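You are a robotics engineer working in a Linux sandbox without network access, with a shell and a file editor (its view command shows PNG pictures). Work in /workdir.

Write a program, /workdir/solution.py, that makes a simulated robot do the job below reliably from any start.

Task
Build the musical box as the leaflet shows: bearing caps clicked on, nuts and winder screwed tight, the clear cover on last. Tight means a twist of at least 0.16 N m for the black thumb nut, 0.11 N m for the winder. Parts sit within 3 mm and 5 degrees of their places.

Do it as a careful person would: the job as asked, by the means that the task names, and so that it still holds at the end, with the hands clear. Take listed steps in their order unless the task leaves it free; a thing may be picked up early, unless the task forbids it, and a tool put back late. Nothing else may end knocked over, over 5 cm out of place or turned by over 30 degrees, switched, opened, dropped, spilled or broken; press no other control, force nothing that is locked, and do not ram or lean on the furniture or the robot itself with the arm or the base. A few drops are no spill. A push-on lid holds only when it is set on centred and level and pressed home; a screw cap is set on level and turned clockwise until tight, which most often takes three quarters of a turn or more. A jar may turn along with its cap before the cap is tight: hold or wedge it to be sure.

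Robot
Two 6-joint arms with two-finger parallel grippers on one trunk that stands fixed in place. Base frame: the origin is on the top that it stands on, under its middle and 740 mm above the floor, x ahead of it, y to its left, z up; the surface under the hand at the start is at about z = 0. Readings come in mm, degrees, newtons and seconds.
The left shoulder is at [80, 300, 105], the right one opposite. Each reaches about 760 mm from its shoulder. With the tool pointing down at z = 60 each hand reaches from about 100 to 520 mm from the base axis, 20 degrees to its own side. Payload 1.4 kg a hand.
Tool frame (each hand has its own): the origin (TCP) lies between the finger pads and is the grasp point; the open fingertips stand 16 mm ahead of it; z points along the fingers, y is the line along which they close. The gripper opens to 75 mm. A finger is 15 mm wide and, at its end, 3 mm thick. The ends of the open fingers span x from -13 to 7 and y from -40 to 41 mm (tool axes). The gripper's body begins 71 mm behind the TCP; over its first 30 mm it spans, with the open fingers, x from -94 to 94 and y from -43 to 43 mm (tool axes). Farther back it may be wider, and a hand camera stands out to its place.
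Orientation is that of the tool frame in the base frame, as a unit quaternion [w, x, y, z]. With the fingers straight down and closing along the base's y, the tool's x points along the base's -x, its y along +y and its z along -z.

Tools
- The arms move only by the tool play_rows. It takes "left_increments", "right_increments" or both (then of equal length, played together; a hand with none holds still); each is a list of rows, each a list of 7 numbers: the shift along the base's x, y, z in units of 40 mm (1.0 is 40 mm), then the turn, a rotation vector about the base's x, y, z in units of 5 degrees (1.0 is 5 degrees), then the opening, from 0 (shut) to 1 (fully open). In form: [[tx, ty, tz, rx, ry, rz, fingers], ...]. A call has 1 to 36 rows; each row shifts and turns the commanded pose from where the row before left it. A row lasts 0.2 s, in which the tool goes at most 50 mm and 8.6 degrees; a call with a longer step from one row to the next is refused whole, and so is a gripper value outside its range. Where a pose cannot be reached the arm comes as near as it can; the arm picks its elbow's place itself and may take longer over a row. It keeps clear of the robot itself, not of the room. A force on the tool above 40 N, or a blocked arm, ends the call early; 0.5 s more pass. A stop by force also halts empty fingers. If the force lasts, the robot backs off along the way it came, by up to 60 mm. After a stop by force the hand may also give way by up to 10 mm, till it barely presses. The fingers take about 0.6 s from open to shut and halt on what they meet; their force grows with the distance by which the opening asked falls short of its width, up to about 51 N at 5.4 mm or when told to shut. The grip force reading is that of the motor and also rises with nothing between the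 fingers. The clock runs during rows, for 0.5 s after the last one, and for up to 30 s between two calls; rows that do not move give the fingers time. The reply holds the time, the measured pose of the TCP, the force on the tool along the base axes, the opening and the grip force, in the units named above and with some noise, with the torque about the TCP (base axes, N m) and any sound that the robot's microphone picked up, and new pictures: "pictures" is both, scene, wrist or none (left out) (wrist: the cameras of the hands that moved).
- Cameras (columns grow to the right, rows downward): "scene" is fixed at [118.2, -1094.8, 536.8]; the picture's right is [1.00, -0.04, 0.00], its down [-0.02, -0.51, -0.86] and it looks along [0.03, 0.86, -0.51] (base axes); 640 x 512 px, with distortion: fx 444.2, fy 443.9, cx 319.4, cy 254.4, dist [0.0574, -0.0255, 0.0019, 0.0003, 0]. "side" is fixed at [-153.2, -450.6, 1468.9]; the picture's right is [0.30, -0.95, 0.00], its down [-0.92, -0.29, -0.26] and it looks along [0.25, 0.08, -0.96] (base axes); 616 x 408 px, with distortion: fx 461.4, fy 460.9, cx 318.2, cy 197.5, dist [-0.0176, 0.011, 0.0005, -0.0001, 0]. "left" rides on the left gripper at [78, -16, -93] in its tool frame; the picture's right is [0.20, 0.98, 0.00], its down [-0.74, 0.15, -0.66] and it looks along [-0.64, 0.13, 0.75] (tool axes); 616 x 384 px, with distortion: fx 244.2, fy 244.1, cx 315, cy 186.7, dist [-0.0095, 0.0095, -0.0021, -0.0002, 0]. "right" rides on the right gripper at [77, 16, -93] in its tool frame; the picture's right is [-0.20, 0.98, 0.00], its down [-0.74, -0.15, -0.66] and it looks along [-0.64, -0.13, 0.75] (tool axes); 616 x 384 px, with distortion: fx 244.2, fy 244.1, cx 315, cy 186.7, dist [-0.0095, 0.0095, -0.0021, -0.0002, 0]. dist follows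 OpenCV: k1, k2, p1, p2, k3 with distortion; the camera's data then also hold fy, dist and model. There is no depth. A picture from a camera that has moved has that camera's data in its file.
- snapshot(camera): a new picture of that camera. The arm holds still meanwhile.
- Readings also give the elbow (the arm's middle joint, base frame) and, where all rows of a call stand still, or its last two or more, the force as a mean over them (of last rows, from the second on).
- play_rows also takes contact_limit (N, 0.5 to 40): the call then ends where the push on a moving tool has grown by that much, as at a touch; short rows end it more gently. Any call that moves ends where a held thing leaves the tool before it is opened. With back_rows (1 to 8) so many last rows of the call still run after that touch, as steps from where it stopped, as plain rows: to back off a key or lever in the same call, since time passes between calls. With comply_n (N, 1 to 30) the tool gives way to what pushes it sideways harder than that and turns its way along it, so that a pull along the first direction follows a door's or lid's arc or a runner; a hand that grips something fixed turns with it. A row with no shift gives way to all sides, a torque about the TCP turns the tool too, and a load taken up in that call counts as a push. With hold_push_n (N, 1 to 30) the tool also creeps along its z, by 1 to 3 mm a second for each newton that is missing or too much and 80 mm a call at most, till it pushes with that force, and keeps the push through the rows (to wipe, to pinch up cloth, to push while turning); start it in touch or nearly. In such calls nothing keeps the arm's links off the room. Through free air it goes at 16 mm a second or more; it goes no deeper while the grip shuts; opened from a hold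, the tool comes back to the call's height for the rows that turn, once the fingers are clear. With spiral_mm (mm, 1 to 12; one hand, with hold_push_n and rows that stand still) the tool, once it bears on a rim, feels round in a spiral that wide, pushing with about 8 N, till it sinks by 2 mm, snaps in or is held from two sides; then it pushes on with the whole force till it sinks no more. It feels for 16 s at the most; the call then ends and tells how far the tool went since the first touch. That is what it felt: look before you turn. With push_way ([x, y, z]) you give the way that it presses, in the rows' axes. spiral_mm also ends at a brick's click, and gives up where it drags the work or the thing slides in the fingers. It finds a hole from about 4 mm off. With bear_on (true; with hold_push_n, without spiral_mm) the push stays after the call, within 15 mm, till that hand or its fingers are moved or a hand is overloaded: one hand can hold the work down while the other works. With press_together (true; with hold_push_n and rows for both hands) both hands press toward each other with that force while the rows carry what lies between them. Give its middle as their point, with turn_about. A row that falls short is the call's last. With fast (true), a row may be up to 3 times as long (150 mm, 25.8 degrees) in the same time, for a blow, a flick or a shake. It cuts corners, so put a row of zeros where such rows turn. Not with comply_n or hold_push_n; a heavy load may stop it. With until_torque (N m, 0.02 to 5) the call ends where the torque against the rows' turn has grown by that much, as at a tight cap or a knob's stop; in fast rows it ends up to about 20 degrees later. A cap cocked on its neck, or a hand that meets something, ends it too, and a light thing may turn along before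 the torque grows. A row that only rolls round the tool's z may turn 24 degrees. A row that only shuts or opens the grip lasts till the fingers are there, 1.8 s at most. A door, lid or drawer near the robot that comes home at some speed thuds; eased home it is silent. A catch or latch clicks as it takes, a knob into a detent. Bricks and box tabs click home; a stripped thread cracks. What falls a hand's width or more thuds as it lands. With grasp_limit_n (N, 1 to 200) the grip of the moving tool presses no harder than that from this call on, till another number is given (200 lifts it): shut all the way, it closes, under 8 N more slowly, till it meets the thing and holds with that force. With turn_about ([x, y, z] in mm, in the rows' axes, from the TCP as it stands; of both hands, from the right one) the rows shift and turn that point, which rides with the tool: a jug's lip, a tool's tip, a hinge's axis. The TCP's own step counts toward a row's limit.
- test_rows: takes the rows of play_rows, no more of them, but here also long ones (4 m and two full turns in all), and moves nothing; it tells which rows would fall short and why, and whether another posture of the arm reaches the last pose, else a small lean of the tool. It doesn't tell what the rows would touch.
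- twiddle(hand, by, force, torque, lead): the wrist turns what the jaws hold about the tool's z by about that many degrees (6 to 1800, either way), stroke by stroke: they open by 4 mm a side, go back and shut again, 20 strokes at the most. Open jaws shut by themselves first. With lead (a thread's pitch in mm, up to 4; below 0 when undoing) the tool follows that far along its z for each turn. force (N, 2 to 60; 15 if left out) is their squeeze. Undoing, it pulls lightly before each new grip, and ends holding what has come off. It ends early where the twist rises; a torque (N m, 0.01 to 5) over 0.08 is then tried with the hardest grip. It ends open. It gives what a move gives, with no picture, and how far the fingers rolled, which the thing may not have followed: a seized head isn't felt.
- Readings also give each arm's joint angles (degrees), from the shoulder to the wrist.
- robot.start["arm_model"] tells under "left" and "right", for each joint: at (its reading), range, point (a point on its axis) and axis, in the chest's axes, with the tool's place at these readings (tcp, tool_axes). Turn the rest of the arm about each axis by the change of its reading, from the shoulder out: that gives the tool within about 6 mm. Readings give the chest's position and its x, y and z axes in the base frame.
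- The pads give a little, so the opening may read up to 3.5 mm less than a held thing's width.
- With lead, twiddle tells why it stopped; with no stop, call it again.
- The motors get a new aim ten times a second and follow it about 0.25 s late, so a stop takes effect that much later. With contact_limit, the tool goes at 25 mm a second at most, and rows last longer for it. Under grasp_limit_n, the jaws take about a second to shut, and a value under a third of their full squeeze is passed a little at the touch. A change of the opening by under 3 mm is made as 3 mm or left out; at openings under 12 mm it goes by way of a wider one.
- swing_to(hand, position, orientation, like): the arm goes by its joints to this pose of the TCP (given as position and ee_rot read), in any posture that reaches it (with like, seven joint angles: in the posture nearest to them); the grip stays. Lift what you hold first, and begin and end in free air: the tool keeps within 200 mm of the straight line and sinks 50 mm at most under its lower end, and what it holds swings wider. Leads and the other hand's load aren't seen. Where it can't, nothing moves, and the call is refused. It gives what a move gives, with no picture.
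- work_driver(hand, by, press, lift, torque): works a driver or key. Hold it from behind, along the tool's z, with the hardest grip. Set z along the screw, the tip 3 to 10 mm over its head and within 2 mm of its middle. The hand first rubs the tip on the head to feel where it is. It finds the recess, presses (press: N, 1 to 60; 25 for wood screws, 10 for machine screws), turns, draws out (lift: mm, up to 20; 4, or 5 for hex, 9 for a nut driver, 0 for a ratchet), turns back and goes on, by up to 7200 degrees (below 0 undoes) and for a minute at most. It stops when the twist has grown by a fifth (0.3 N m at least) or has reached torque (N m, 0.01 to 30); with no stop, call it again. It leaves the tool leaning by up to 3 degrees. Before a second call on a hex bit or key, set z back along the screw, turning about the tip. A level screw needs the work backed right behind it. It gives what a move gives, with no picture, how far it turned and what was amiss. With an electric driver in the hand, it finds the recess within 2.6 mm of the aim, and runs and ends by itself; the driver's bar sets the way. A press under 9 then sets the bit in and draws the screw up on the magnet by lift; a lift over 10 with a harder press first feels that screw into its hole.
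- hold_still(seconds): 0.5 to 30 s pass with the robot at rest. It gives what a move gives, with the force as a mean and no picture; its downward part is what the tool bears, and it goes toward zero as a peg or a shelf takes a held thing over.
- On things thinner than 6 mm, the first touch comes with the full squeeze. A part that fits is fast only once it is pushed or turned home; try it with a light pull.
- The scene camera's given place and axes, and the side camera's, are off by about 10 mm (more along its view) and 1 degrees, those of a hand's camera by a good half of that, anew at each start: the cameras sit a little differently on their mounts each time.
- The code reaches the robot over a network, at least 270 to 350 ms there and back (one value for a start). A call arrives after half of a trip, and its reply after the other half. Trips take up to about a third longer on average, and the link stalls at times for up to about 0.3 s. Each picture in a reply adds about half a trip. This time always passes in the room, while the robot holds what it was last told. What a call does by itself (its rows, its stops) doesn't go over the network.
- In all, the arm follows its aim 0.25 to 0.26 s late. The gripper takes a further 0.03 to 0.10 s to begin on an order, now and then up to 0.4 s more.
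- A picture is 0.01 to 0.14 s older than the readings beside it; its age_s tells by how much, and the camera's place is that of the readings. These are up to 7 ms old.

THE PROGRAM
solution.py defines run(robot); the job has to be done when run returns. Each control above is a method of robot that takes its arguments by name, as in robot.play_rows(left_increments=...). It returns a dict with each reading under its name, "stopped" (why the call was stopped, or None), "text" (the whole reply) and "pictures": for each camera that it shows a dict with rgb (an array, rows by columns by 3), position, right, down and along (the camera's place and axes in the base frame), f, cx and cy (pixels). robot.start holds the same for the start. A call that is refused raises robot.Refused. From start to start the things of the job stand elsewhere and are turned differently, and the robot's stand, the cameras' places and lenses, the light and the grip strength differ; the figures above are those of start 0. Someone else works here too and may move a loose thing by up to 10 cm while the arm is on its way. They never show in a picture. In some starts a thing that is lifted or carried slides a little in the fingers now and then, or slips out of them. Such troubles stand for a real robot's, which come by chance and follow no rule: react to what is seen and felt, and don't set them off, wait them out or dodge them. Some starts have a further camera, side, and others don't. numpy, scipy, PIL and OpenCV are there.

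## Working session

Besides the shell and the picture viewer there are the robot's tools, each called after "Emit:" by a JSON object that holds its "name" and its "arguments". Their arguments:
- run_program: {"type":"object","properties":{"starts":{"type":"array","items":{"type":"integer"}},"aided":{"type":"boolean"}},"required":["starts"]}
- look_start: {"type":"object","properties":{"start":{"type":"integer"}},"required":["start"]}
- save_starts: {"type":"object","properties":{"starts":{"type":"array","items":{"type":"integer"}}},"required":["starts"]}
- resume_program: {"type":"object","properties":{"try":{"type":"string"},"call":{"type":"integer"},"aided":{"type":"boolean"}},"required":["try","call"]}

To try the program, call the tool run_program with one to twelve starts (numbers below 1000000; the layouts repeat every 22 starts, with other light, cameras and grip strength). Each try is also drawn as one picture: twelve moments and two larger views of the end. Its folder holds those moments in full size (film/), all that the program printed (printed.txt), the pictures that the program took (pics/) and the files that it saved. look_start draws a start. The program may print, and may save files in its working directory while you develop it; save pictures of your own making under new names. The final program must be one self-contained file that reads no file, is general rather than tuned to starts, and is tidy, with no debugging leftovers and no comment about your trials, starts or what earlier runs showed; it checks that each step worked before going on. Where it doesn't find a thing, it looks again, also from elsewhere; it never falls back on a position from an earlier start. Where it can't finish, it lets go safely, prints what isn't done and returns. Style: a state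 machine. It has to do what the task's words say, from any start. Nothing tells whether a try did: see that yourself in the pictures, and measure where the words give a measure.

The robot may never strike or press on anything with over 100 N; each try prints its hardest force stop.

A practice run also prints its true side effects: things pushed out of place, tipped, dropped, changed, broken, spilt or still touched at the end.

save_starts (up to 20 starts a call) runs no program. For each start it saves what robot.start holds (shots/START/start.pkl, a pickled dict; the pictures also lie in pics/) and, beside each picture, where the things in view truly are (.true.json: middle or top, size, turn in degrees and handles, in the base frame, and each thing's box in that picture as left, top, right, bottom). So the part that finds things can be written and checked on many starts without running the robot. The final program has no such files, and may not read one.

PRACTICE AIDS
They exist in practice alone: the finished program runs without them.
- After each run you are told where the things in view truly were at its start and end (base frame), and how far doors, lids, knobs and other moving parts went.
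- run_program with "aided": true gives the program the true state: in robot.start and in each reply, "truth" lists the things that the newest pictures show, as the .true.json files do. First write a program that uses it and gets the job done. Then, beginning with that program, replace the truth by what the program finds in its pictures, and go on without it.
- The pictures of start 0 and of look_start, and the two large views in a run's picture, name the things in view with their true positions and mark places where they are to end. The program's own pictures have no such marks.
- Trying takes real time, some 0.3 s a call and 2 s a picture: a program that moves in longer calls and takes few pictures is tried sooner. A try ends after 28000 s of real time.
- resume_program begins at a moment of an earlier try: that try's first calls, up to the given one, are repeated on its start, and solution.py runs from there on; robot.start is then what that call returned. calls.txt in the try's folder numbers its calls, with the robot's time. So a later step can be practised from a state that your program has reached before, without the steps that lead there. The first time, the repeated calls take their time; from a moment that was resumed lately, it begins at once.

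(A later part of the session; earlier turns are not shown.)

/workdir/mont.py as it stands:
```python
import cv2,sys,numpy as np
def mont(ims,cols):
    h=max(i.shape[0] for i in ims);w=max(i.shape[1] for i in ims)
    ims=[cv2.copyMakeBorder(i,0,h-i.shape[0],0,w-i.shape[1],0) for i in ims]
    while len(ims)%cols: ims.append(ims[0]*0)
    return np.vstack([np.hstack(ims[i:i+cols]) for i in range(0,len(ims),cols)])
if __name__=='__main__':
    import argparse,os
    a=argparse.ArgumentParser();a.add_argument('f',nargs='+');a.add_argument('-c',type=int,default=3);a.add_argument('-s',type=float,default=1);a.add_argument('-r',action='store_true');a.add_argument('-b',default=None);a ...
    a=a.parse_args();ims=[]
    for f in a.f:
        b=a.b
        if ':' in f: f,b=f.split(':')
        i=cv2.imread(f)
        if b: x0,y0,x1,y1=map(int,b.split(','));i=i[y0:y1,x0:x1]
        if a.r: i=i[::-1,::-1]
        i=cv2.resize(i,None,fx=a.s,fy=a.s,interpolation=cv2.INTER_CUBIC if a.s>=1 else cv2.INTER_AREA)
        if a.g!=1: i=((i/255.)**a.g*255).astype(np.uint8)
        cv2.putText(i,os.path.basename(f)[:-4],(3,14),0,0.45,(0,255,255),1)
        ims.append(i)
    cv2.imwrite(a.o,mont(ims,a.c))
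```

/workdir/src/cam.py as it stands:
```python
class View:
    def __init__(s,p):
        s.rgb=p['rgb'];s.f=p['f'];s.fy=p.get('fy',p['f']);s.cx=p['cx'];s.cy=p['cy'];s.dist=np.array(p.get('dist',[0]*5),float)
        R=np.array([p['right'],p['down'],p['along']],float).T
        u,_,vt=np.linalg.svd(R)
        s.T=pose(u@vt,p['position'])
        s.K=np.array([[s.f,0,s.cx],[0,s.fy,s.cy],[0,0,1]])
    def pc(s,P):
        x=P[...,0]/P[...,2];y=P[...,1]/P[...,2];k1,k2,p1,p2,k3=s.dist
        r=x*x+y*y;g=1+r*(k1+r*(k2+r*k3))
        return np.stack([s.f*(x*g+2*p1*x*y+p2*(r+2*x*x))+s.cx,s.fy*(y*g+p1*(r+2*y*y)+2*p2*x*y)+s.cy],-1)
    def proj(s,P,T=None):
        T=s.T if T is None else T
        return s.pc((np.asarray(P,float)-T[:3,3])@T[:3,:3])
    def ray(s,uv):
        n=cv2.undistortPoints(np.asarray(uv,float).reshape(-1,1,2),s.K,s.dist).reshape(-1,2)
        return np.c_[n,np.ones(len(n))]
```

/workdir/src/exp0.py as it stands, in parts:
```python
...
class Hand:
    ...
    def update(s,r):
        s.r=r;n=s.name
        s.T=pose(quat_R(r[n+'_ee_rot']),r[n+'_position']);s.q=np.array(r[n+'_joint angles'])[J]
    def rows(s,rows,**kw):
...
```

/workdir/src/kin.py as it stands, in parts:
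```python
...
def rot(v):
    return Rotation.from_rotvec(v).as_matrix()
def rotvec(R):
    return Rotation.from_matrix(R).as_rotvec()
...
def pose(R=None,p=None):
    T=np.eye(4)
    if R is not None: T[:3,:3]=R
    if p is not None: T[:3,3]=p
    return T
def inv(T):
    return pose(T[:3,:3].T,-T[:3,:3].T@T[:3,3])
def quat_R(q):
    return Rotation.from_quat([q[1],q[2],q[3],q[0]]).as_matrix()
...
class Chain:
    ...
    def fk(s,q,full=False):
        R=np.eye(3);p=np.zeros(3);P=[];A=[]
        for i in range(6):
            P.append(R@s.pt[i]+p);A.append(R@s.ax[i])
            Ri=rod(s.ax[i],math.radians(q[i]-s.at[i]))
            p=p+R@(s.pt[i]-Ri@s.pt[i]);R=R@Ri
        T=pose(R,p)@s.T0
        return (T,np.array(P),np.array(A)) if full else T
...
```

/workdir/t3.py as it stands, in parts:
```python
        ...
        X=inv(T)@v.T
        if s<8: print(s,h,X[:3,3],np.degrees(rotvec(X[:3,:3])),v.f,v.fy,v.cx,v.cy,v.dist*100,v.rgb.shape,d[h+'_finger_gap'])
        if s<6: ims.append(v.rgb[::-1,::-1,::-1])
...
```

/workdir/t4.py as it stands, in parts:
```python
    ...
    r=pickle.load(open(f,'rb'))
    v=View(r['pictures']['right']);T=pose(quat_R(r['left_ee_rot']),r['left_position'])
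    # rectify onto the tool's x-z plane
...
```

View /workdir/v/a.png

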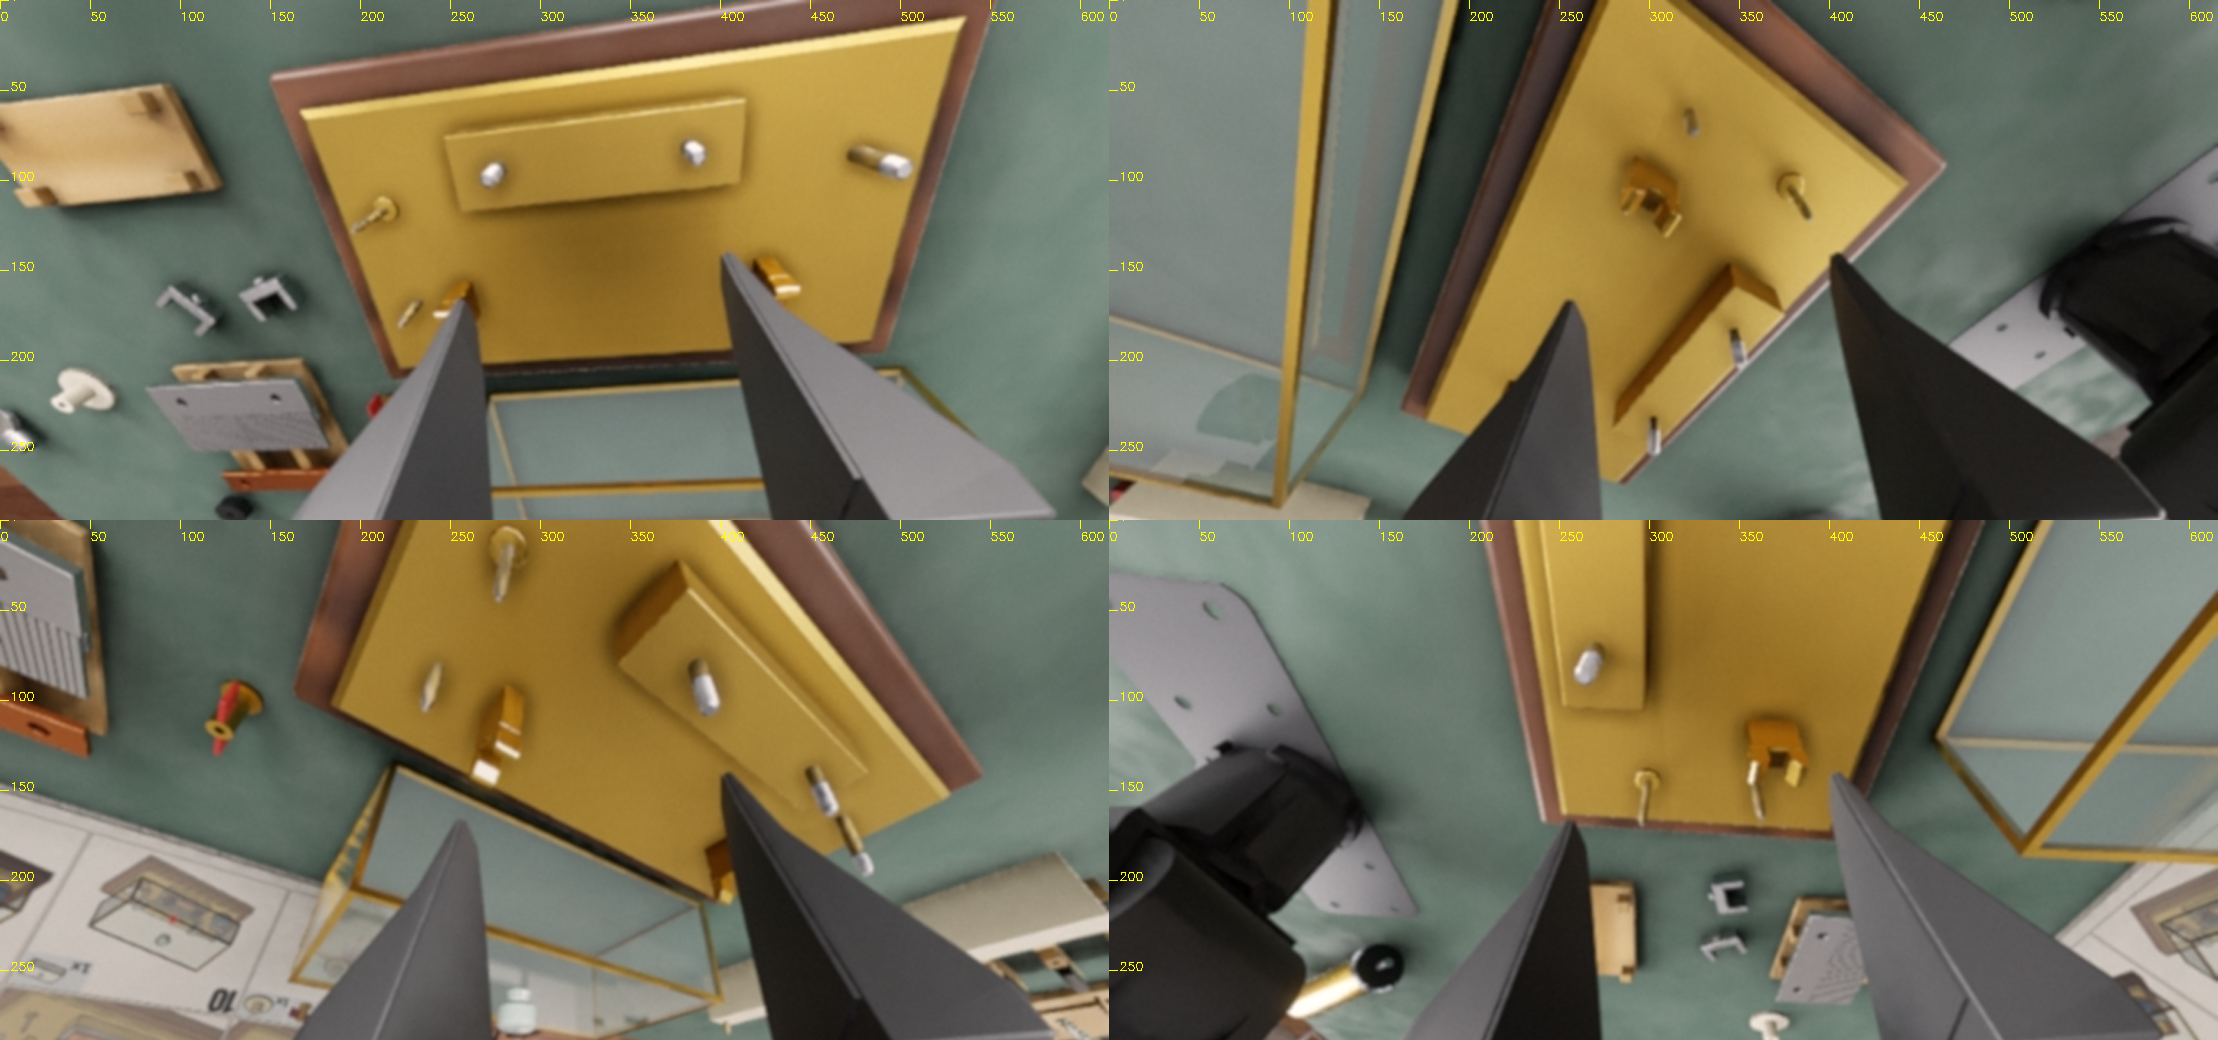

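```bash
cd /workdir; cat > t6.py <<'E'
exec(open('src/kin.py').read());exec(open('src/cam.py').read())
import pickle
from scipy.optimize import least_squares
np.set_printoptions(precision=1,suppress=True,linewidth=200)
obs={3:((0,0),dict(nr=(302,113),nl=(966,18),fr=(397,366),fl=(868,340),b_nr=(445,136),b_nl=(745,99),b_fr=(461,211),b_fl=(741,182),sr=(491,176),sl=(695,155),at=(900,167),ab=(855,155),bt=(355,231),bb=(385,209),wt=(401,327),wb=(417,303),p_nr=(271,78),p_fl=(886,351),p_fr=(388,377),pr=(440,314),pl=(788,289))),
15:((1109,0),dict(nr=(1906,183),nl=(1617,483),fl=(1427,421),bt=(1808,218),bb=(1790,184),wt=(1693,133),wb=(1688,112),sr=(1741,365),srb=(1735,332),sl=(1654,452),p_nr=(1945,165),p_fl=(1403,409),pr=(1626,205),prn=(1673,228),b_fl=(1616,427))),
16:((0,520),dict(fr=(333,708),nl=(949,794),bt=(499,600),bb=(508,546),wt=(426,709),wb=(437,666),sr=(710,710),srb=(699,666),sl=(829,812),at=(868,872),ab=(845,820),prn=(508,748),pr=(486,773),b_nr=(689,587),b_fr=(619,662),b_nl=(866,771),p_fr=(297,695))),
18:((1109,520),dict(bt=(1642,823),bb=(1646,778),wt=(1760,815),sr=(1585,674),nr=(1562,822),prn=(1753,780),pr=(1796,780),b_nr=(1563,704),b_fr=(1643,708)))}
V={n:View(pickle.load(open(f'runs/006_start0/right{n:03d}.pkl','rb'))['pictures']['right']) for n in obs}
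names=sorted({k for o in obs.values() for k in o[1]})
def res(x):
    P=dict(zip(names,x[24:].reshape(-1,3)));r=[]
    for i,(n,(o,d)) in enumerate(obs.items()):
        T=V[n].T.copy();T[:3,3]+=x[6*i:6*i+3]-[275,-160,0];T[:3,:3]=rot(x[6*i+3:6*i+6]/57.3)@T[:3,:3]
        for k,u in d.items(): r+=list(V[n].proj(P[k],T)-((np.array(u)-o+.5)/1.8-.5))
        r+=list(x[6*i:6*i+3]/20)+list(x[6*i+3:6*i+6]/8)
    r+=[P['nr'][2]-P['nl'][2],P['nr'][2]-P['fl'][2],P['nr'][2]-P['fr'][2],P['nr'][0]-P['nl'][0],*(P['nr']+P['fl']+P['nl']+P['fr'])[:2],P['at'][2]-73,P['sl'][1]-P['sr'][1]-70,(P['p_fl']-P['p_fr'])[1]-259,(P['pl'][2]-P['pr'][2])]
    return r
s=least_squares(res,np.r_[np.zeros(24),np.tile([0,0,30.],len(names))],loss='soft_l1')
print(s.x[:24].reshape(4,6),np.std(s.fun))
for k,p in zip(names,s.x[24:].reshape(-1,3)): print(k,p)
E
python3 t6.py
```

```text
[[  5.6 -11.5   5.   -2.7   0.6   4.5]
 [ 17.6   7.6   2.5  -1.2   1.4   3.7]
 [ 10.2 -13.7   3.1  -2.1  -1.9   3.7]
 [-17.7   1.7  -4.6  -3.7   0.1   4.6]] 1.5108836425787913
ab [-24.   89.1  44.6]
at [-24.5  88.9  73. ]
b_fl [-21.7  47.4  55.5]
b_fr [-22.5 -54.3  54.7]
b_nl [-47.1  46.9  56.4]
b_nr [-48.  -54.2  54.4]
bb [-22.4 -92.5  38.9]
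bt [-22.  -92.4  66.4]
fl [ 59.9 113.7  38.1]
fr [  59.3 -115.8   38.5]
nl [-59.6 117.2  38.5]
nr [ -59.7 -115.1   38.3]
p_fl [ 75.6 131.3  24.1]
p_fr [  69.3 -127.9   31.1]
p_nr [ -74.3 -127.4   28. ]
pl [15.2 63.4 68.6]
pr [ 27.2 -68.8  68.6]
prn [ 13.3 -68.7  69.3]
sl [-35.5  28.5  77. ]
sr [-36.2 -35.7  75.2]
srb [-36.6 -36.5  56.9]
wb [ 22.2 -93.   38.2]
wt [ 22.1 -92.6  59.5]
```

```bash
cd /workdir; cat > src/shape.py <<'E'
from scipy.spatial import ConvexHull

def box(x0, x1, y0, y1, z0, z1):
    return np.array([[x, y, z] for x in (x0, x1) for y in (y0, y1) for z in (z0, z1)], float)

def lathe(profile, at=(0, 0), n=24):
    """Corners of a convex body turned about z; profile holds (radius, z) pairs."""
    a = np.arange(n) * 2 * math.pi / n
    return np.vstack([np.c_[at[0] + 1.004 * r * np.cos(a), at[1] + 1.004 * r * np.sin(a), a * 0 + z] for r, z in profile])

def prism(outline, y0, y1):
    """Corners of an outline in the x-z plane, drawn out along y."""
    return np.array([[x, y, z] for x, z in outline for y in (y0, y1)], float)

class Shape:
    """A union of convex solids, with points strewn along its edges."""
    def __init__(s, solids, rings=(), lines=(), step=1.5):
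        s.solids = [np.asarray(v, float) for v in solids]
        planes, s.first, E = [], [], []
        for k, v in enumerate(s.solids):
            hull = ConvexHull(v)
            eq = hull.equations
            s.first.append(len(planes))
            planes += list(eq[np.unique(np.round(eq, 4) + 0.0, axis=0, return_index=True)[1]])
            for i, (tri, near) in enumerate(zip(hull.simplices, hull.neighbors)):
                for c, j in enumerate(near):
                    cos = eq[i, :3] @ eq[j, :3]
                    if j > i and cos < 0.99999:
                        E.append((v[tri[c - 1]], v[tri[c - 2]], eq[i, :3], eq[j, :3], cos < 0.93, k))
        up = np.array([0, 0, 1.0])
        for k, (x, y, z, r) in enumerate(rings):
            v = lathe([(r, z)], (x, y), 12)
            E += [(v[i - 1], v[i], up, up, True, len(solids) + k) for i in range(12)]
        for k, (a, b) in enumerate(lines):
            E.append((np.array(a, float), np.array(b, float), up, up, True, len(solids) + len(rings) + k))
        rows = []
        for a, b, n1, n2, crease, k in E:
            length = np.linalg.norm(b - a)
            m = max(1, int(round(length / max(step, length / 25))))
            w = min(1.0, length / m / step)
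            rows += [np.r_[a + (b - a) * (i + 0.5) / m, (b - a) / length, n1, n2, crease, w, k] for i in range(m)]
        rows = np.array(rows)
        s.P, s.D, s.N1, s.N2 = rows[:, 0:3], rows[:, 3:6], rows[:, 6:9], rows[:, 9:12]
        s.crease, s.W, s.owner = rows[:, 12] > 0, rows[:, 13], rows[:, 14].astype(int)
        s.planes = np.array(planes)
        s.corners = np.vstack(s.solids)

    def hides(s, P, eye, slack=0.2):
        """Which of the points the shape hides from the eye (all in the shape's frame)."""
        fp = (P @ s.planes[:, :3].T + s.planes[:, 3] + slack).astype(np.float32)
        fe = (s.planes[:, :3] @ eye + s.planes[:, 3] + slack).astype(np.float32)
        d = fp - fe
        t = fp / np.where(np.abs(d) < 1e-6, np.float32(1e-6), d)
        enter = np.maximum.reduceat(np.where(d > -1e-6, t, 0), s.first, axis=1)
        leave = np.minimum.reduceat(np.where(d > -1e-6, 1, t), s.first, axis=1)
        return (np.maximum(enter, 0) < np.minimum(leave, 1)).any(1)

    def seen(s, T, others=()):
        """Edge points that a camera sees with the shape at T in its frame, and which lie on the outline."""
        eye = inv(T)[:3, 3]
        d = eye - s.P
        f1, f2 = (d * s.N1).sum(1) > 0, (d * s.N2).sum(1) > 0
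        idx = np.nonzero((f1 != f2) | (f1 & s.crease))[0]
        idx = idx[(s.P[idx] @ T[2, :3] + T[2, 3]) > 15]
        idx = idx[~s.hides(s.P[idx], eye)]
        for shape, To in others:
            X = inv(To)
            idx = idx[~shape.hides(apply(X @ T, s.P[idx]), X[:3, 3], -0.8)]
        return idx, (f1 != f2)[idx]

def apply(T, P):
    return np.asarray(P, float) @ T[:3, :3].T + T[:3, 3]
E
cat > src/edge.py <<'E'
def edge_candidates(view, uv, nrm, reach):
    """Places (px along the normals) and strengths of the picture's edges near some points."""
    t = np.arange(-reach - 2, reach + 2.01, 1.0)
    m = (uv[:, None, :] + t[None, :, None] * nrm[:, None, :]).astype(np.float32)
    gx = cv2.remap(view.gx, m[..., 0], m[..., 1], cv2.INTER_LINEAR)
    gy = cv2.remap(view.gy, m[..., 0], m[..., 1], cv2.INTER_LINEAR)
    nx, ny = nrm[:, 0, None, None], nrm[:, 1, None, None]
    g = np.sqrt(((gx * nx + gy * ny) ** 2).sum(2))
    across = np.sqrt(((gy * nx - gx * ny) ** 2).sum(2))[:, 1:-1]
    a, b, c = g[:, :-2], g[:, 1:-1], g[:, 2:]
    peak = (b > a) & (b >= c) & (b > view.grain) & (across < 0.7 * b + 0.5 * view.grain)
    place = t[1:-1] + 0.5 * (a - c) / np.minimum(a - 2 * b + c, -1e-6)
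    return np.where(peak, place, 0), np.where(peak, b * b / (b * b + (3 * view.grain) ** 2) * np.minimum(b / 10, 1) ** 0.5, 0)

def prep(view):
    im = cv2.GaussianBlur(np.float32(view.rgb / 255.0) ** 0.75 * 255, (0, 0), 0.6)
    view.gx = cv2.Scharr(im, cv2.CV_32F, 1, 0) / 32
    view.gy = cv2.Scharr(im, cv2.CV_32F, 0, 1) / 32
    view.grain = 0.6 + 2.0 * float(np.percentile(np.sqrt((view.gx[::4, ::4] ** 2).sum(2)), 30))

def draw(view, items, scale=2, crop=None, gamma=0.8, dots=True):
    im = cv2.resize(view.rgb[:, :, ::-1], None, fx=scale, fy=scale, interpolation=cv2.INTER_CUBIC)
    im = ((im / 255.) ** gamma * 255).astype(np.uint8)
    for k, (shape, T, others) in enumerate(items):
        idx, out = shape.seen(T, others)
        if len(idx) == 0: continue
        uv = (view.pc(apply(T, shape.P[idx])) + .5) * scale - .5
        for (u, v), o in zip(uv, out):
            if 0 <= u < im.shape[1] - 1 and 0 <= v < im.shape[0] - 1:
                cv2.circle(im, (int(u + .5), int(v + .5)), 1 if scale > 2.5 else 0, [(255, 0, 255), (0, 0, 255), (255, 255, 0)][k % 3], -1)
    if crop is not None:
        x, y, r = crop
        im = cv2.getRectSubPix(im, (int(2 * r * scale), int(2 * r * scale)), (float(x * scale), float(y * scale)))
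    return im
E
cat > dev.py <<'E'
for f in('kin','cam','shape','edge'): exec(open(f'/workdir/src/{f}.py').read())
import pickle,time,sys
from mont import mont
np.set_printoptions(precision=2,suppress=True,linewidth=200)
def load(f,h=None):
    r=pickle.load(open(f,'rb'));h=h or list(r['pictures'])[0]
    v=View(r['pictures'][h]);prep(v);v.r=r;v.tool=pose(quat_R(r[h+'_ee_rot']),r[h+'_position']);v.gap=r[h+'_finger_gap'];v.q=np.array(r[h+'_joint angles'])[J]
    return v
def twist(x): return pose(rot(np.radians(x[3:])),x[:3])
def bundle(views,Ts,make,par,free,masks,sched=((6,3),(4,2),(3,1.2),(3,.8),(2,.6),(2,.6)),prior=None,psig=3,posesig=(30,10),others=None,verbose=True,fixT=False):
    """make(par)->Shape; edge points tracked through parameter changes via vertex barycentres"""
    par=dict(par);p0=dict(par);Ts=[T.copy() for T in Ts]
    for reach,sig in sched:
        S=make(par)
        dP=[]
        for k in free:
            p=dict(par);p[k]+=0.02;S2=make(p,True);dv=(np.vstack(S2)-np.vstack(make(par,True)))/0.02
            dP.append(dv)
        V=np.vstack(make(par,True));own=np.concatenate([[i]*len(v) for i,v in enumerate(make(par,True))])
        # each edge point: interpolate between the two vertices of its solid on its line
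        Wt=np.zeros((len(S.P),len(V)))
        for i in range(len(S.P)):
            c=np.nonzero(own==S.owner[i])[0];d=V[c]-S.P[i];t=d@S.D[i];off=np.linalg.norm(d-np.outer(t,S.D[i]),axis=1)
            a=c[np.argmin(off+1e3*(t>0))];b=c[np.argmin(off+1e3*(t<0))];ta=-(V[a]-S.P[i])@S.D[i];tb=(V[b]-S.P[i])@S.D[i]
            Wt[i,a]+=tb/(ta+tb);Wt[i,b]+=ta/(ta+tb)
        dP=np.array([Wt@d for d in dP]).reshape(len(free),len(S.P),3)
        data=[]
        for i,(v,T) in enumerate(zip(views,Ts)):
            idx,out=S.seen(T,others[i] if others else ())
            P=apply(T,S.P[idx]);uv=v.pc(P)
            ok=(uv[:,0]>4)&(uv[:,0]<611)&(uv[:,1]>4)&(uv[:,1]<379)
            if masks[i] is not None: ok[ok]=~masks[i][uv[ok,1].astype(int),uv[ok,0].astype(int)]
            idx,P,uv=idx[ok],P[ok],uv[ok]
            t=v.pc(P+0.1*S.D[idx]@T[:3,:3].T)-uv;ln=np.linalg.norm(t,axis=1);n=np.c_[-t[:,1],t[:,0]]/ln[:,None]
            G=np.stack([((v.pc(P+0.01*e)-uv)*n).sum(1)/0.01 for e in np.eye(3)],1)@T[:3,:3]
            Jp=np.c_[G,np.cross(S.P[idx],G)*math.pi/180]
            Jm=np.einsum('kij,ij->ik',dP[:,idx],G)
            pl,st=edge_candidates(v,uv,n,reach)
            data.append((Jp,Jm,pl,st,S.W[idx]*np.minimum(1,ln/0.15)))
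        nv=len(views);x=np.zeros(6*nv+len(free))
        for it in range(6):
            H=np.zeros((len(x),len(x)));g=np.zeros(len(x));rs=[];ws=[]
            for i,(Jp,Jm,pl,st,w0) in enumerate(data):
                cols=np.r_[6*i:6*i+6,6*nv:len(x)];A=np.c_[Jp,Jm];pr=A@x[cols]
                w=st*np.exp(-0.5*((pl-pr[:,None])/sig)**2);sw=w.sum(1);tg=(w*pl).sum(1)/(sw+1e-9);ww=w0*sw/(sw+0.15)
                H[np.ix_(cols,cols)]+=A.T@(A*ww[:,None]);g[cols]+=A.T@(ww*tg);rs.append(tg-pr);ws.append(ww)
                H[6*i:6*i+6,6*i:6*i+6]+=np.diag(np.repeat(1/np.array(posesig,float)**2,3))*(1e12 if fixT else 1)
            for j,k in enumerate(free):
                H[6*nv+j,6*nv+j]+=1/psig**2;g[6*nv+j]+=(p0[k]-par[k])/psig**2
            x=np.linalg.solve(H,g)
        Ts=[T@twist(x[6*i:6*i+6]) for i,T in enumerate(Ts)]
        for j,k in enumerate(free): par[k]=round(float(par[k]+x[6*nv+j]),2)
        r=np.concatenate(rs);w=np.concatenate(ws)
        if verbose: print('rms %.2f n %.0f of %d'%(np.sqrt((w*r*r).sum()/w.sum()),w.sum(),len(w)))
    return Ts,par,dict(zip(free,np.sqrt(np.diag(np.linalg.inv(H)))[6*nv:].round(2)))
E
cat > ba_base.py <<'E'
exec(open('dev.py').read())
views=[load(f'runs/006_start0/right{n:03d}.pkl') for n in range(1,22)]
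mask=np.zeros((384,616),np.uint8)
cv2.fillPoly(mask,[np.array([(256,160),(266,170),(278,290),(280,384),(100,384),(130,335),(200,235)]),np.array([(398,135),(412,138),(450,175),(595,285),(540,384),(425,384),(425,260)]),np.array([(130,312),(520,335),(520,384),(130,384)])],1);mask=mask>0
par=dict(ph=24,pc=2,px=60,py=115,pz=32,cw=1.5,ch=1.5,bx0=-48,bx1=-22,by0=-54,by1=47,bz=49,sx=-35.5,sy0=-35.7,sy1=28.5,sr=3,sz=70,ax=-24,ay=89,az=67,ar=3,
 kx=-22,ky=-92.5,kz=60,kr=1.5,fr=4.5,fz=34,wx=22,wy=-93,wz=53,wr=1.5,qx=21,qy0=-68.7,qy1=63,qw=10,qt=3.5,qz=52,qz2=63,qi=3.5,qi2=7,qz3=58)
def make(p,raw=False):
    class P: pass
    P.__dict__;g=type('g',(),p)
    so=[np.vstack([box(-75,75,-130,130,0,g.ph-g.pc),box(-75+g.pc,75-g.pc,-130+g.pc,130-g.pc,g.ph-g.pc,g.ph)[1::2]]),
        np.vstack([box(-g.px,g.px,-g.py,g.py,g.ph,g.pz-g.ch),box(-g.px+g.cw,g.px-g.cw,-g.py+g.cw,g.py-g.cw,0,g.pz)[1::2]]),
        box(g.bx0,g.bx1,g.by0,g.by1,g.pz,g.bz)]
    pin=lambda x,y,r,z0,z1: lathe([(r,z0),(r,z1-r),(r*0.4,z1)],(x,y))
    so+=[pin(g.sx,g.sy0,g.sr,g.bz,g.sz),pin(g.sx,g.sy1,g.sr,g.bz,g.sz),pin(g.ax,g.ay,g.ar,g.pz,g.az),pin(g.kx,g.ky,g.kr,g.fz,g.kz),lathe([(g.fr,g.pz),(g.fr,g.fz)],(g.kx,g.ky)),pin(g.wx,g.wy,g.wr,g.pz,g.wz)]
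    for y in(g.qy0,g.qy1):
        so.append(box(g.qx-g.qw,g.qx+g.qw,y-g.qt,y+g.qt,g.pz,g.qz))
        for s in(1,-1): so.append(prism([(g.qx+s*g.qi,g.qz),(g.qx+s*g.qw,g.qz),(g.qx+s*g.qw,g.qz2),(g.qx+s*g.qi2,g.qz2),(g.qx+s*g.qi,g.qz3)],y-g.qt,y+g.qt))
    return so if raw else Shape(so,step=1.5)
if __name__=='__main__':
    # initial: correct for the mean error found by hand
    Ts=[]
    for v in views:
        T=v.tool.copy();X=inv(v.tool)@v.T
        T[:3,:3]=rot(np.radians([-2.4,0,4.1]))@T[:3,:3];T[:3,3]+=[0,-3,-3]
        Ts.append(inv(T@X)@pose(None,[275,-160,0]))
    big=lambda p,raw=False: make(p,True)[:2] if raw else Shape(make(p,True)[:2])
    Ts,_,_=bundle(views,Ts,big,par,[],[mask]*21,sched=((25,12),(20,8),(12,5),(8,3)),posesig=(2,1))
    Ts,_,_=bundle(views,Ts,make,par,[],[mask]*21,sched=((8,3),(6,2),(4,1.5)),posesig=(2,1))
    S=make(par)
    cv2.imwrite('v/a.png',mont([draw(v,[(S,T,())],1)[:280] for v,T in zip(views,Ts)],3))
    pickle.dump(Ts,open('v/Ts0.pkl','wb'))
E
time python3 ba_base.py
```

```text
rms 4.05 n 3281 of 4705
rms 3.01 n 3212 of 4515
rms 1.97 n 3060 of 4420
rms 1.35 n 2898 of 4374
rms 1.75 n 8224 of 18895
rms 1.33 n 7761 of 18876
rms 1.15 n 7291 of 18973
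real	0m2.818s
user	0m3.815s
sys	0m0.286s
```

View /workdir/v/a.png

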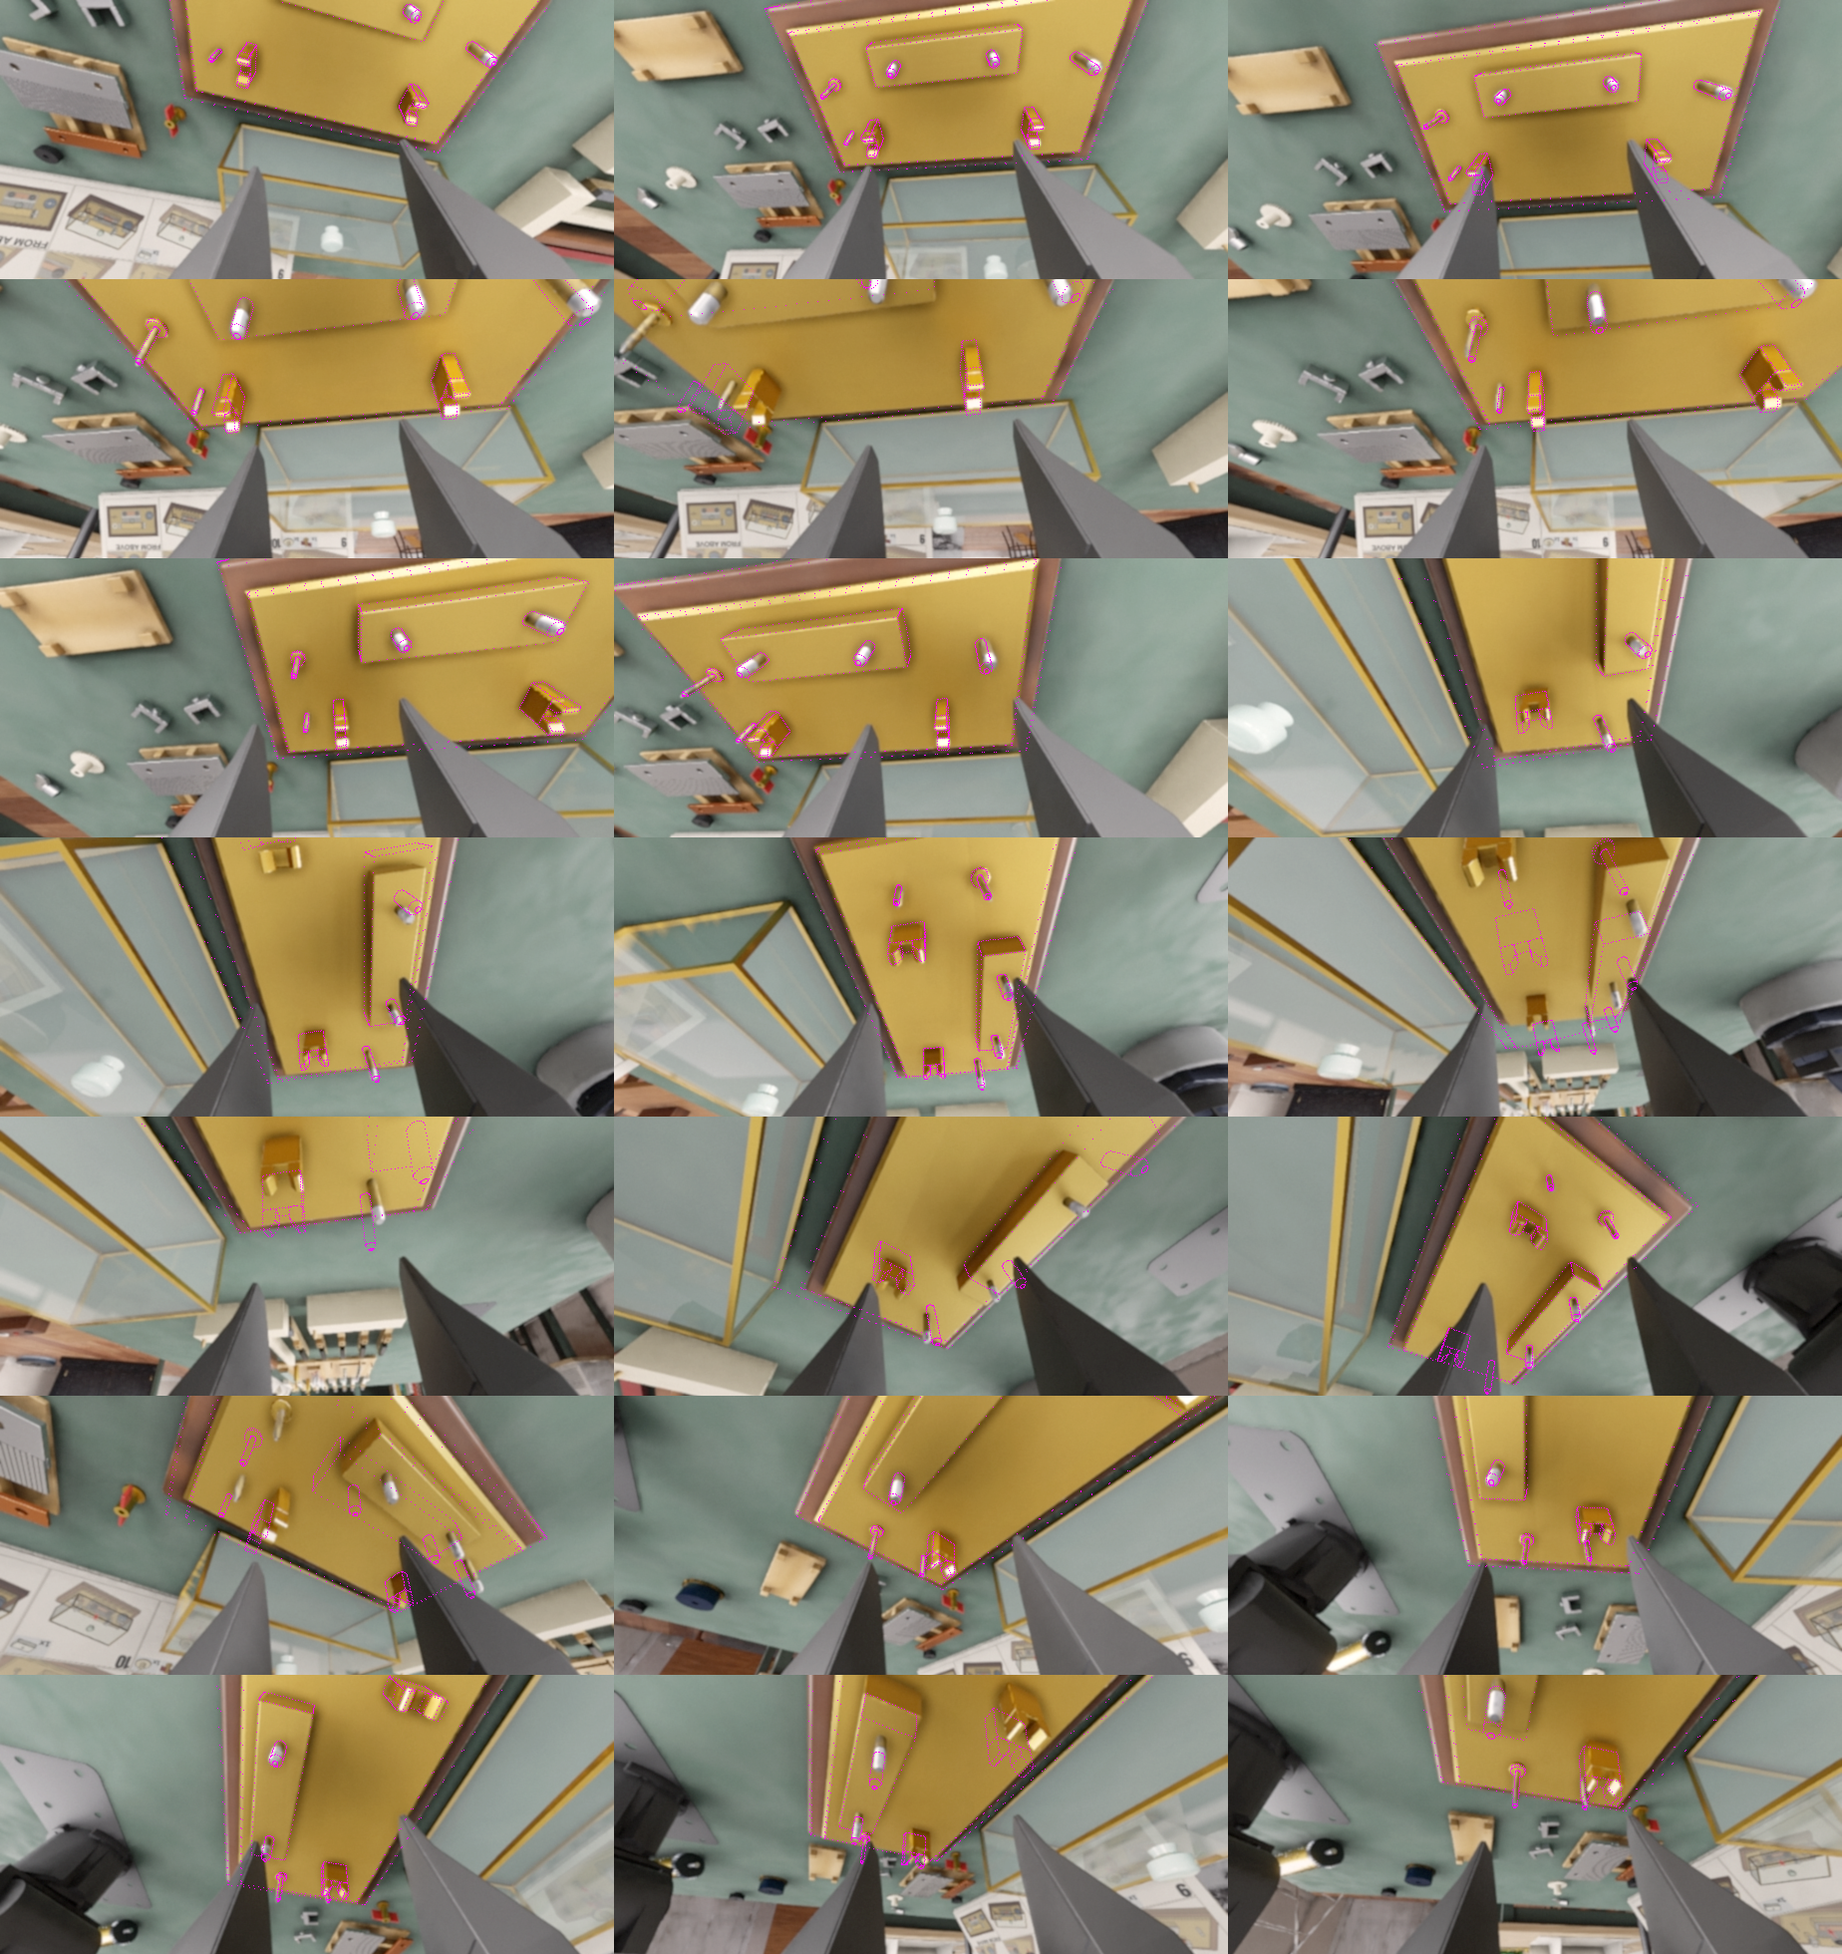

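```bash
cd /workdir; cat > ba2.py <<'E'
exec(open('ba_base.py').read().split("if __name__")[0])
from scipy.optimize import least_squares
Ts=pickle.load(open('v/Ts0.pkl','rb'))
good=[1,2,3,5,6,7,10,14,16,17,20]
start=pickle.load(open('shots/0/start.pkl','rb'));C=Chain(start,'right')
B=pose(None,[275,-160,0])
def pred(x,v):
    X=inv(v.tool)@v.T
    return pose(rot(np.radians(x[15:18])),x[12:15])@C.fk(v.q+x[:6])@inv(C.fk(v.q))@v.tool@X@twist(x[6:12])
def fit(Ts,use):
    def res(x):
        r=[]
        for i in use:
            D=inv(B@inv(Ts[i]))@pred(x,views[i]);r+=list(D[:3,3])+list(np.degrees(rotvec(D[:3,:3]))*2.5)
        return np.r_[r,x[:6]/5,x[6:9]/8,x[9:12]/1,x[12:15]/3,x[15:18]/.5]
    s=least_squares(res,np.zeros(18),loss='soft_l1');print(s.x);return s.x,s.fun[:6*len(use)].reshape(-1,6)
free=[k for k in par]
T2,par,sd=bundle([views[i] for i in good],[Ts[i] for i in good],make,par,free,[mask]*21,sched=((6,2.5),(5,2),(4,1.5),(3,1.2),(3,1),(3,.8),(2,.6),(2,.6)),posesig=(3,1.5),psig=2)
for i,T in zip(good,T2): Ts[i]=T
print(par)
x,r=fit(Ts,good);print(r)
for i in range(21):
    if i not in good: Ts[i]=inv(pred(x,views[i]))@B
Ts,_,_=bundle(views,Ts,make,par,[],[mask]*21,sched=((8,3),(6,2),(4,1.5),(3,1)),posesig=(1,.5))
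Ts,par,sd=bundle(views,Ts,make,par,free,[mask]*21,sched=((4,1.5),(3,1.2),(3,1),(3,.8),(2,.6),(2,.6),(2,.6),(2,.6)),posesig=(3,1.5),psig=2)
print(par);print(sd)
x,r=fit(Ts,range(21));print(r)
pickle.dump((Ts,par),open('v/Ts1.pkl','wb'))
S=make(par)
cv2.imwrite('v/a.png',mont([draw(views[i],[(S,Ts[i],())],3)[:620,300:1600] for i in (3,11,15,18)],2)[:,:])
E
time python3 ba2.py | sed 's/np.float64//g'
```

```text
rms 1.08 n 5559 of 10900
rms 0.88 n 5300 of 11001
rms 0.75 n 4983 of 10685Traceback (most recent call last):
  File "/workdir/ba2.py", line 18, in <module>
    T2,par,sd=bundle([views[i] for i in good],[Ts[i] for i in good],make,par,free,[mask]*21,sched=((6,2.5),(5,2),(4,1.5),(3,1.2),(3,1),(3,.8),(2,.6),(2,.6)),posesig=(3,1.5),psig=2)
              ~~~~~~^^^^^^^^^^^^^^^^^^^^^^^^^^^^^^^^^^^^^^^^^^^^^^^^^^^^^^^^^^^^^^^^^^^^^^^^^^^^^^^^^^^^^^^^^^^^^^^^^^^^^^^^^^^^^^^^^^^^^^^^^^^^^^^^^^^^^^^^^^^^^^^^^^^^^^^^^^^^^^^^
  File "<string>", line 14, in bundle
  File "<string>", line 18, in make
  File "<string>", line 21, in __init__
  File "scipy/spatial/_qhull.pyx", line 2492, in scipy.spatial._qhull.ConvexHull.__init__
  File "scipy/spatial/_qhull.pyx", line 356, in scipy.spatial._qhull._Qhull.__init__
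scipy.spatial._qhull.QhullError: QH6013 qhull input error: input is less than 3-dimensional since all points have the same x coordinate -22.29

While executing:  | qhull i Qt
Options selected for Qhull 2020.2.r 2020/08/31:
  run-id 774029503  incidence  Qtriangulate  _pre-merge  _zero-centrum
  _max-width 29  Error-roundoff 1.3e-13  _one-merge 8.9e-13
  _near-inside 4.5e-12  Visible-distance 2.6e-13  U-max-coplanar 2.6e-13
  Width-outside 5.1e-13  _wide-facet 1.5e-12  _maxoutside 1e-12


real	0m2.996s
user	0m3.907s
sys	0m0.349s
```

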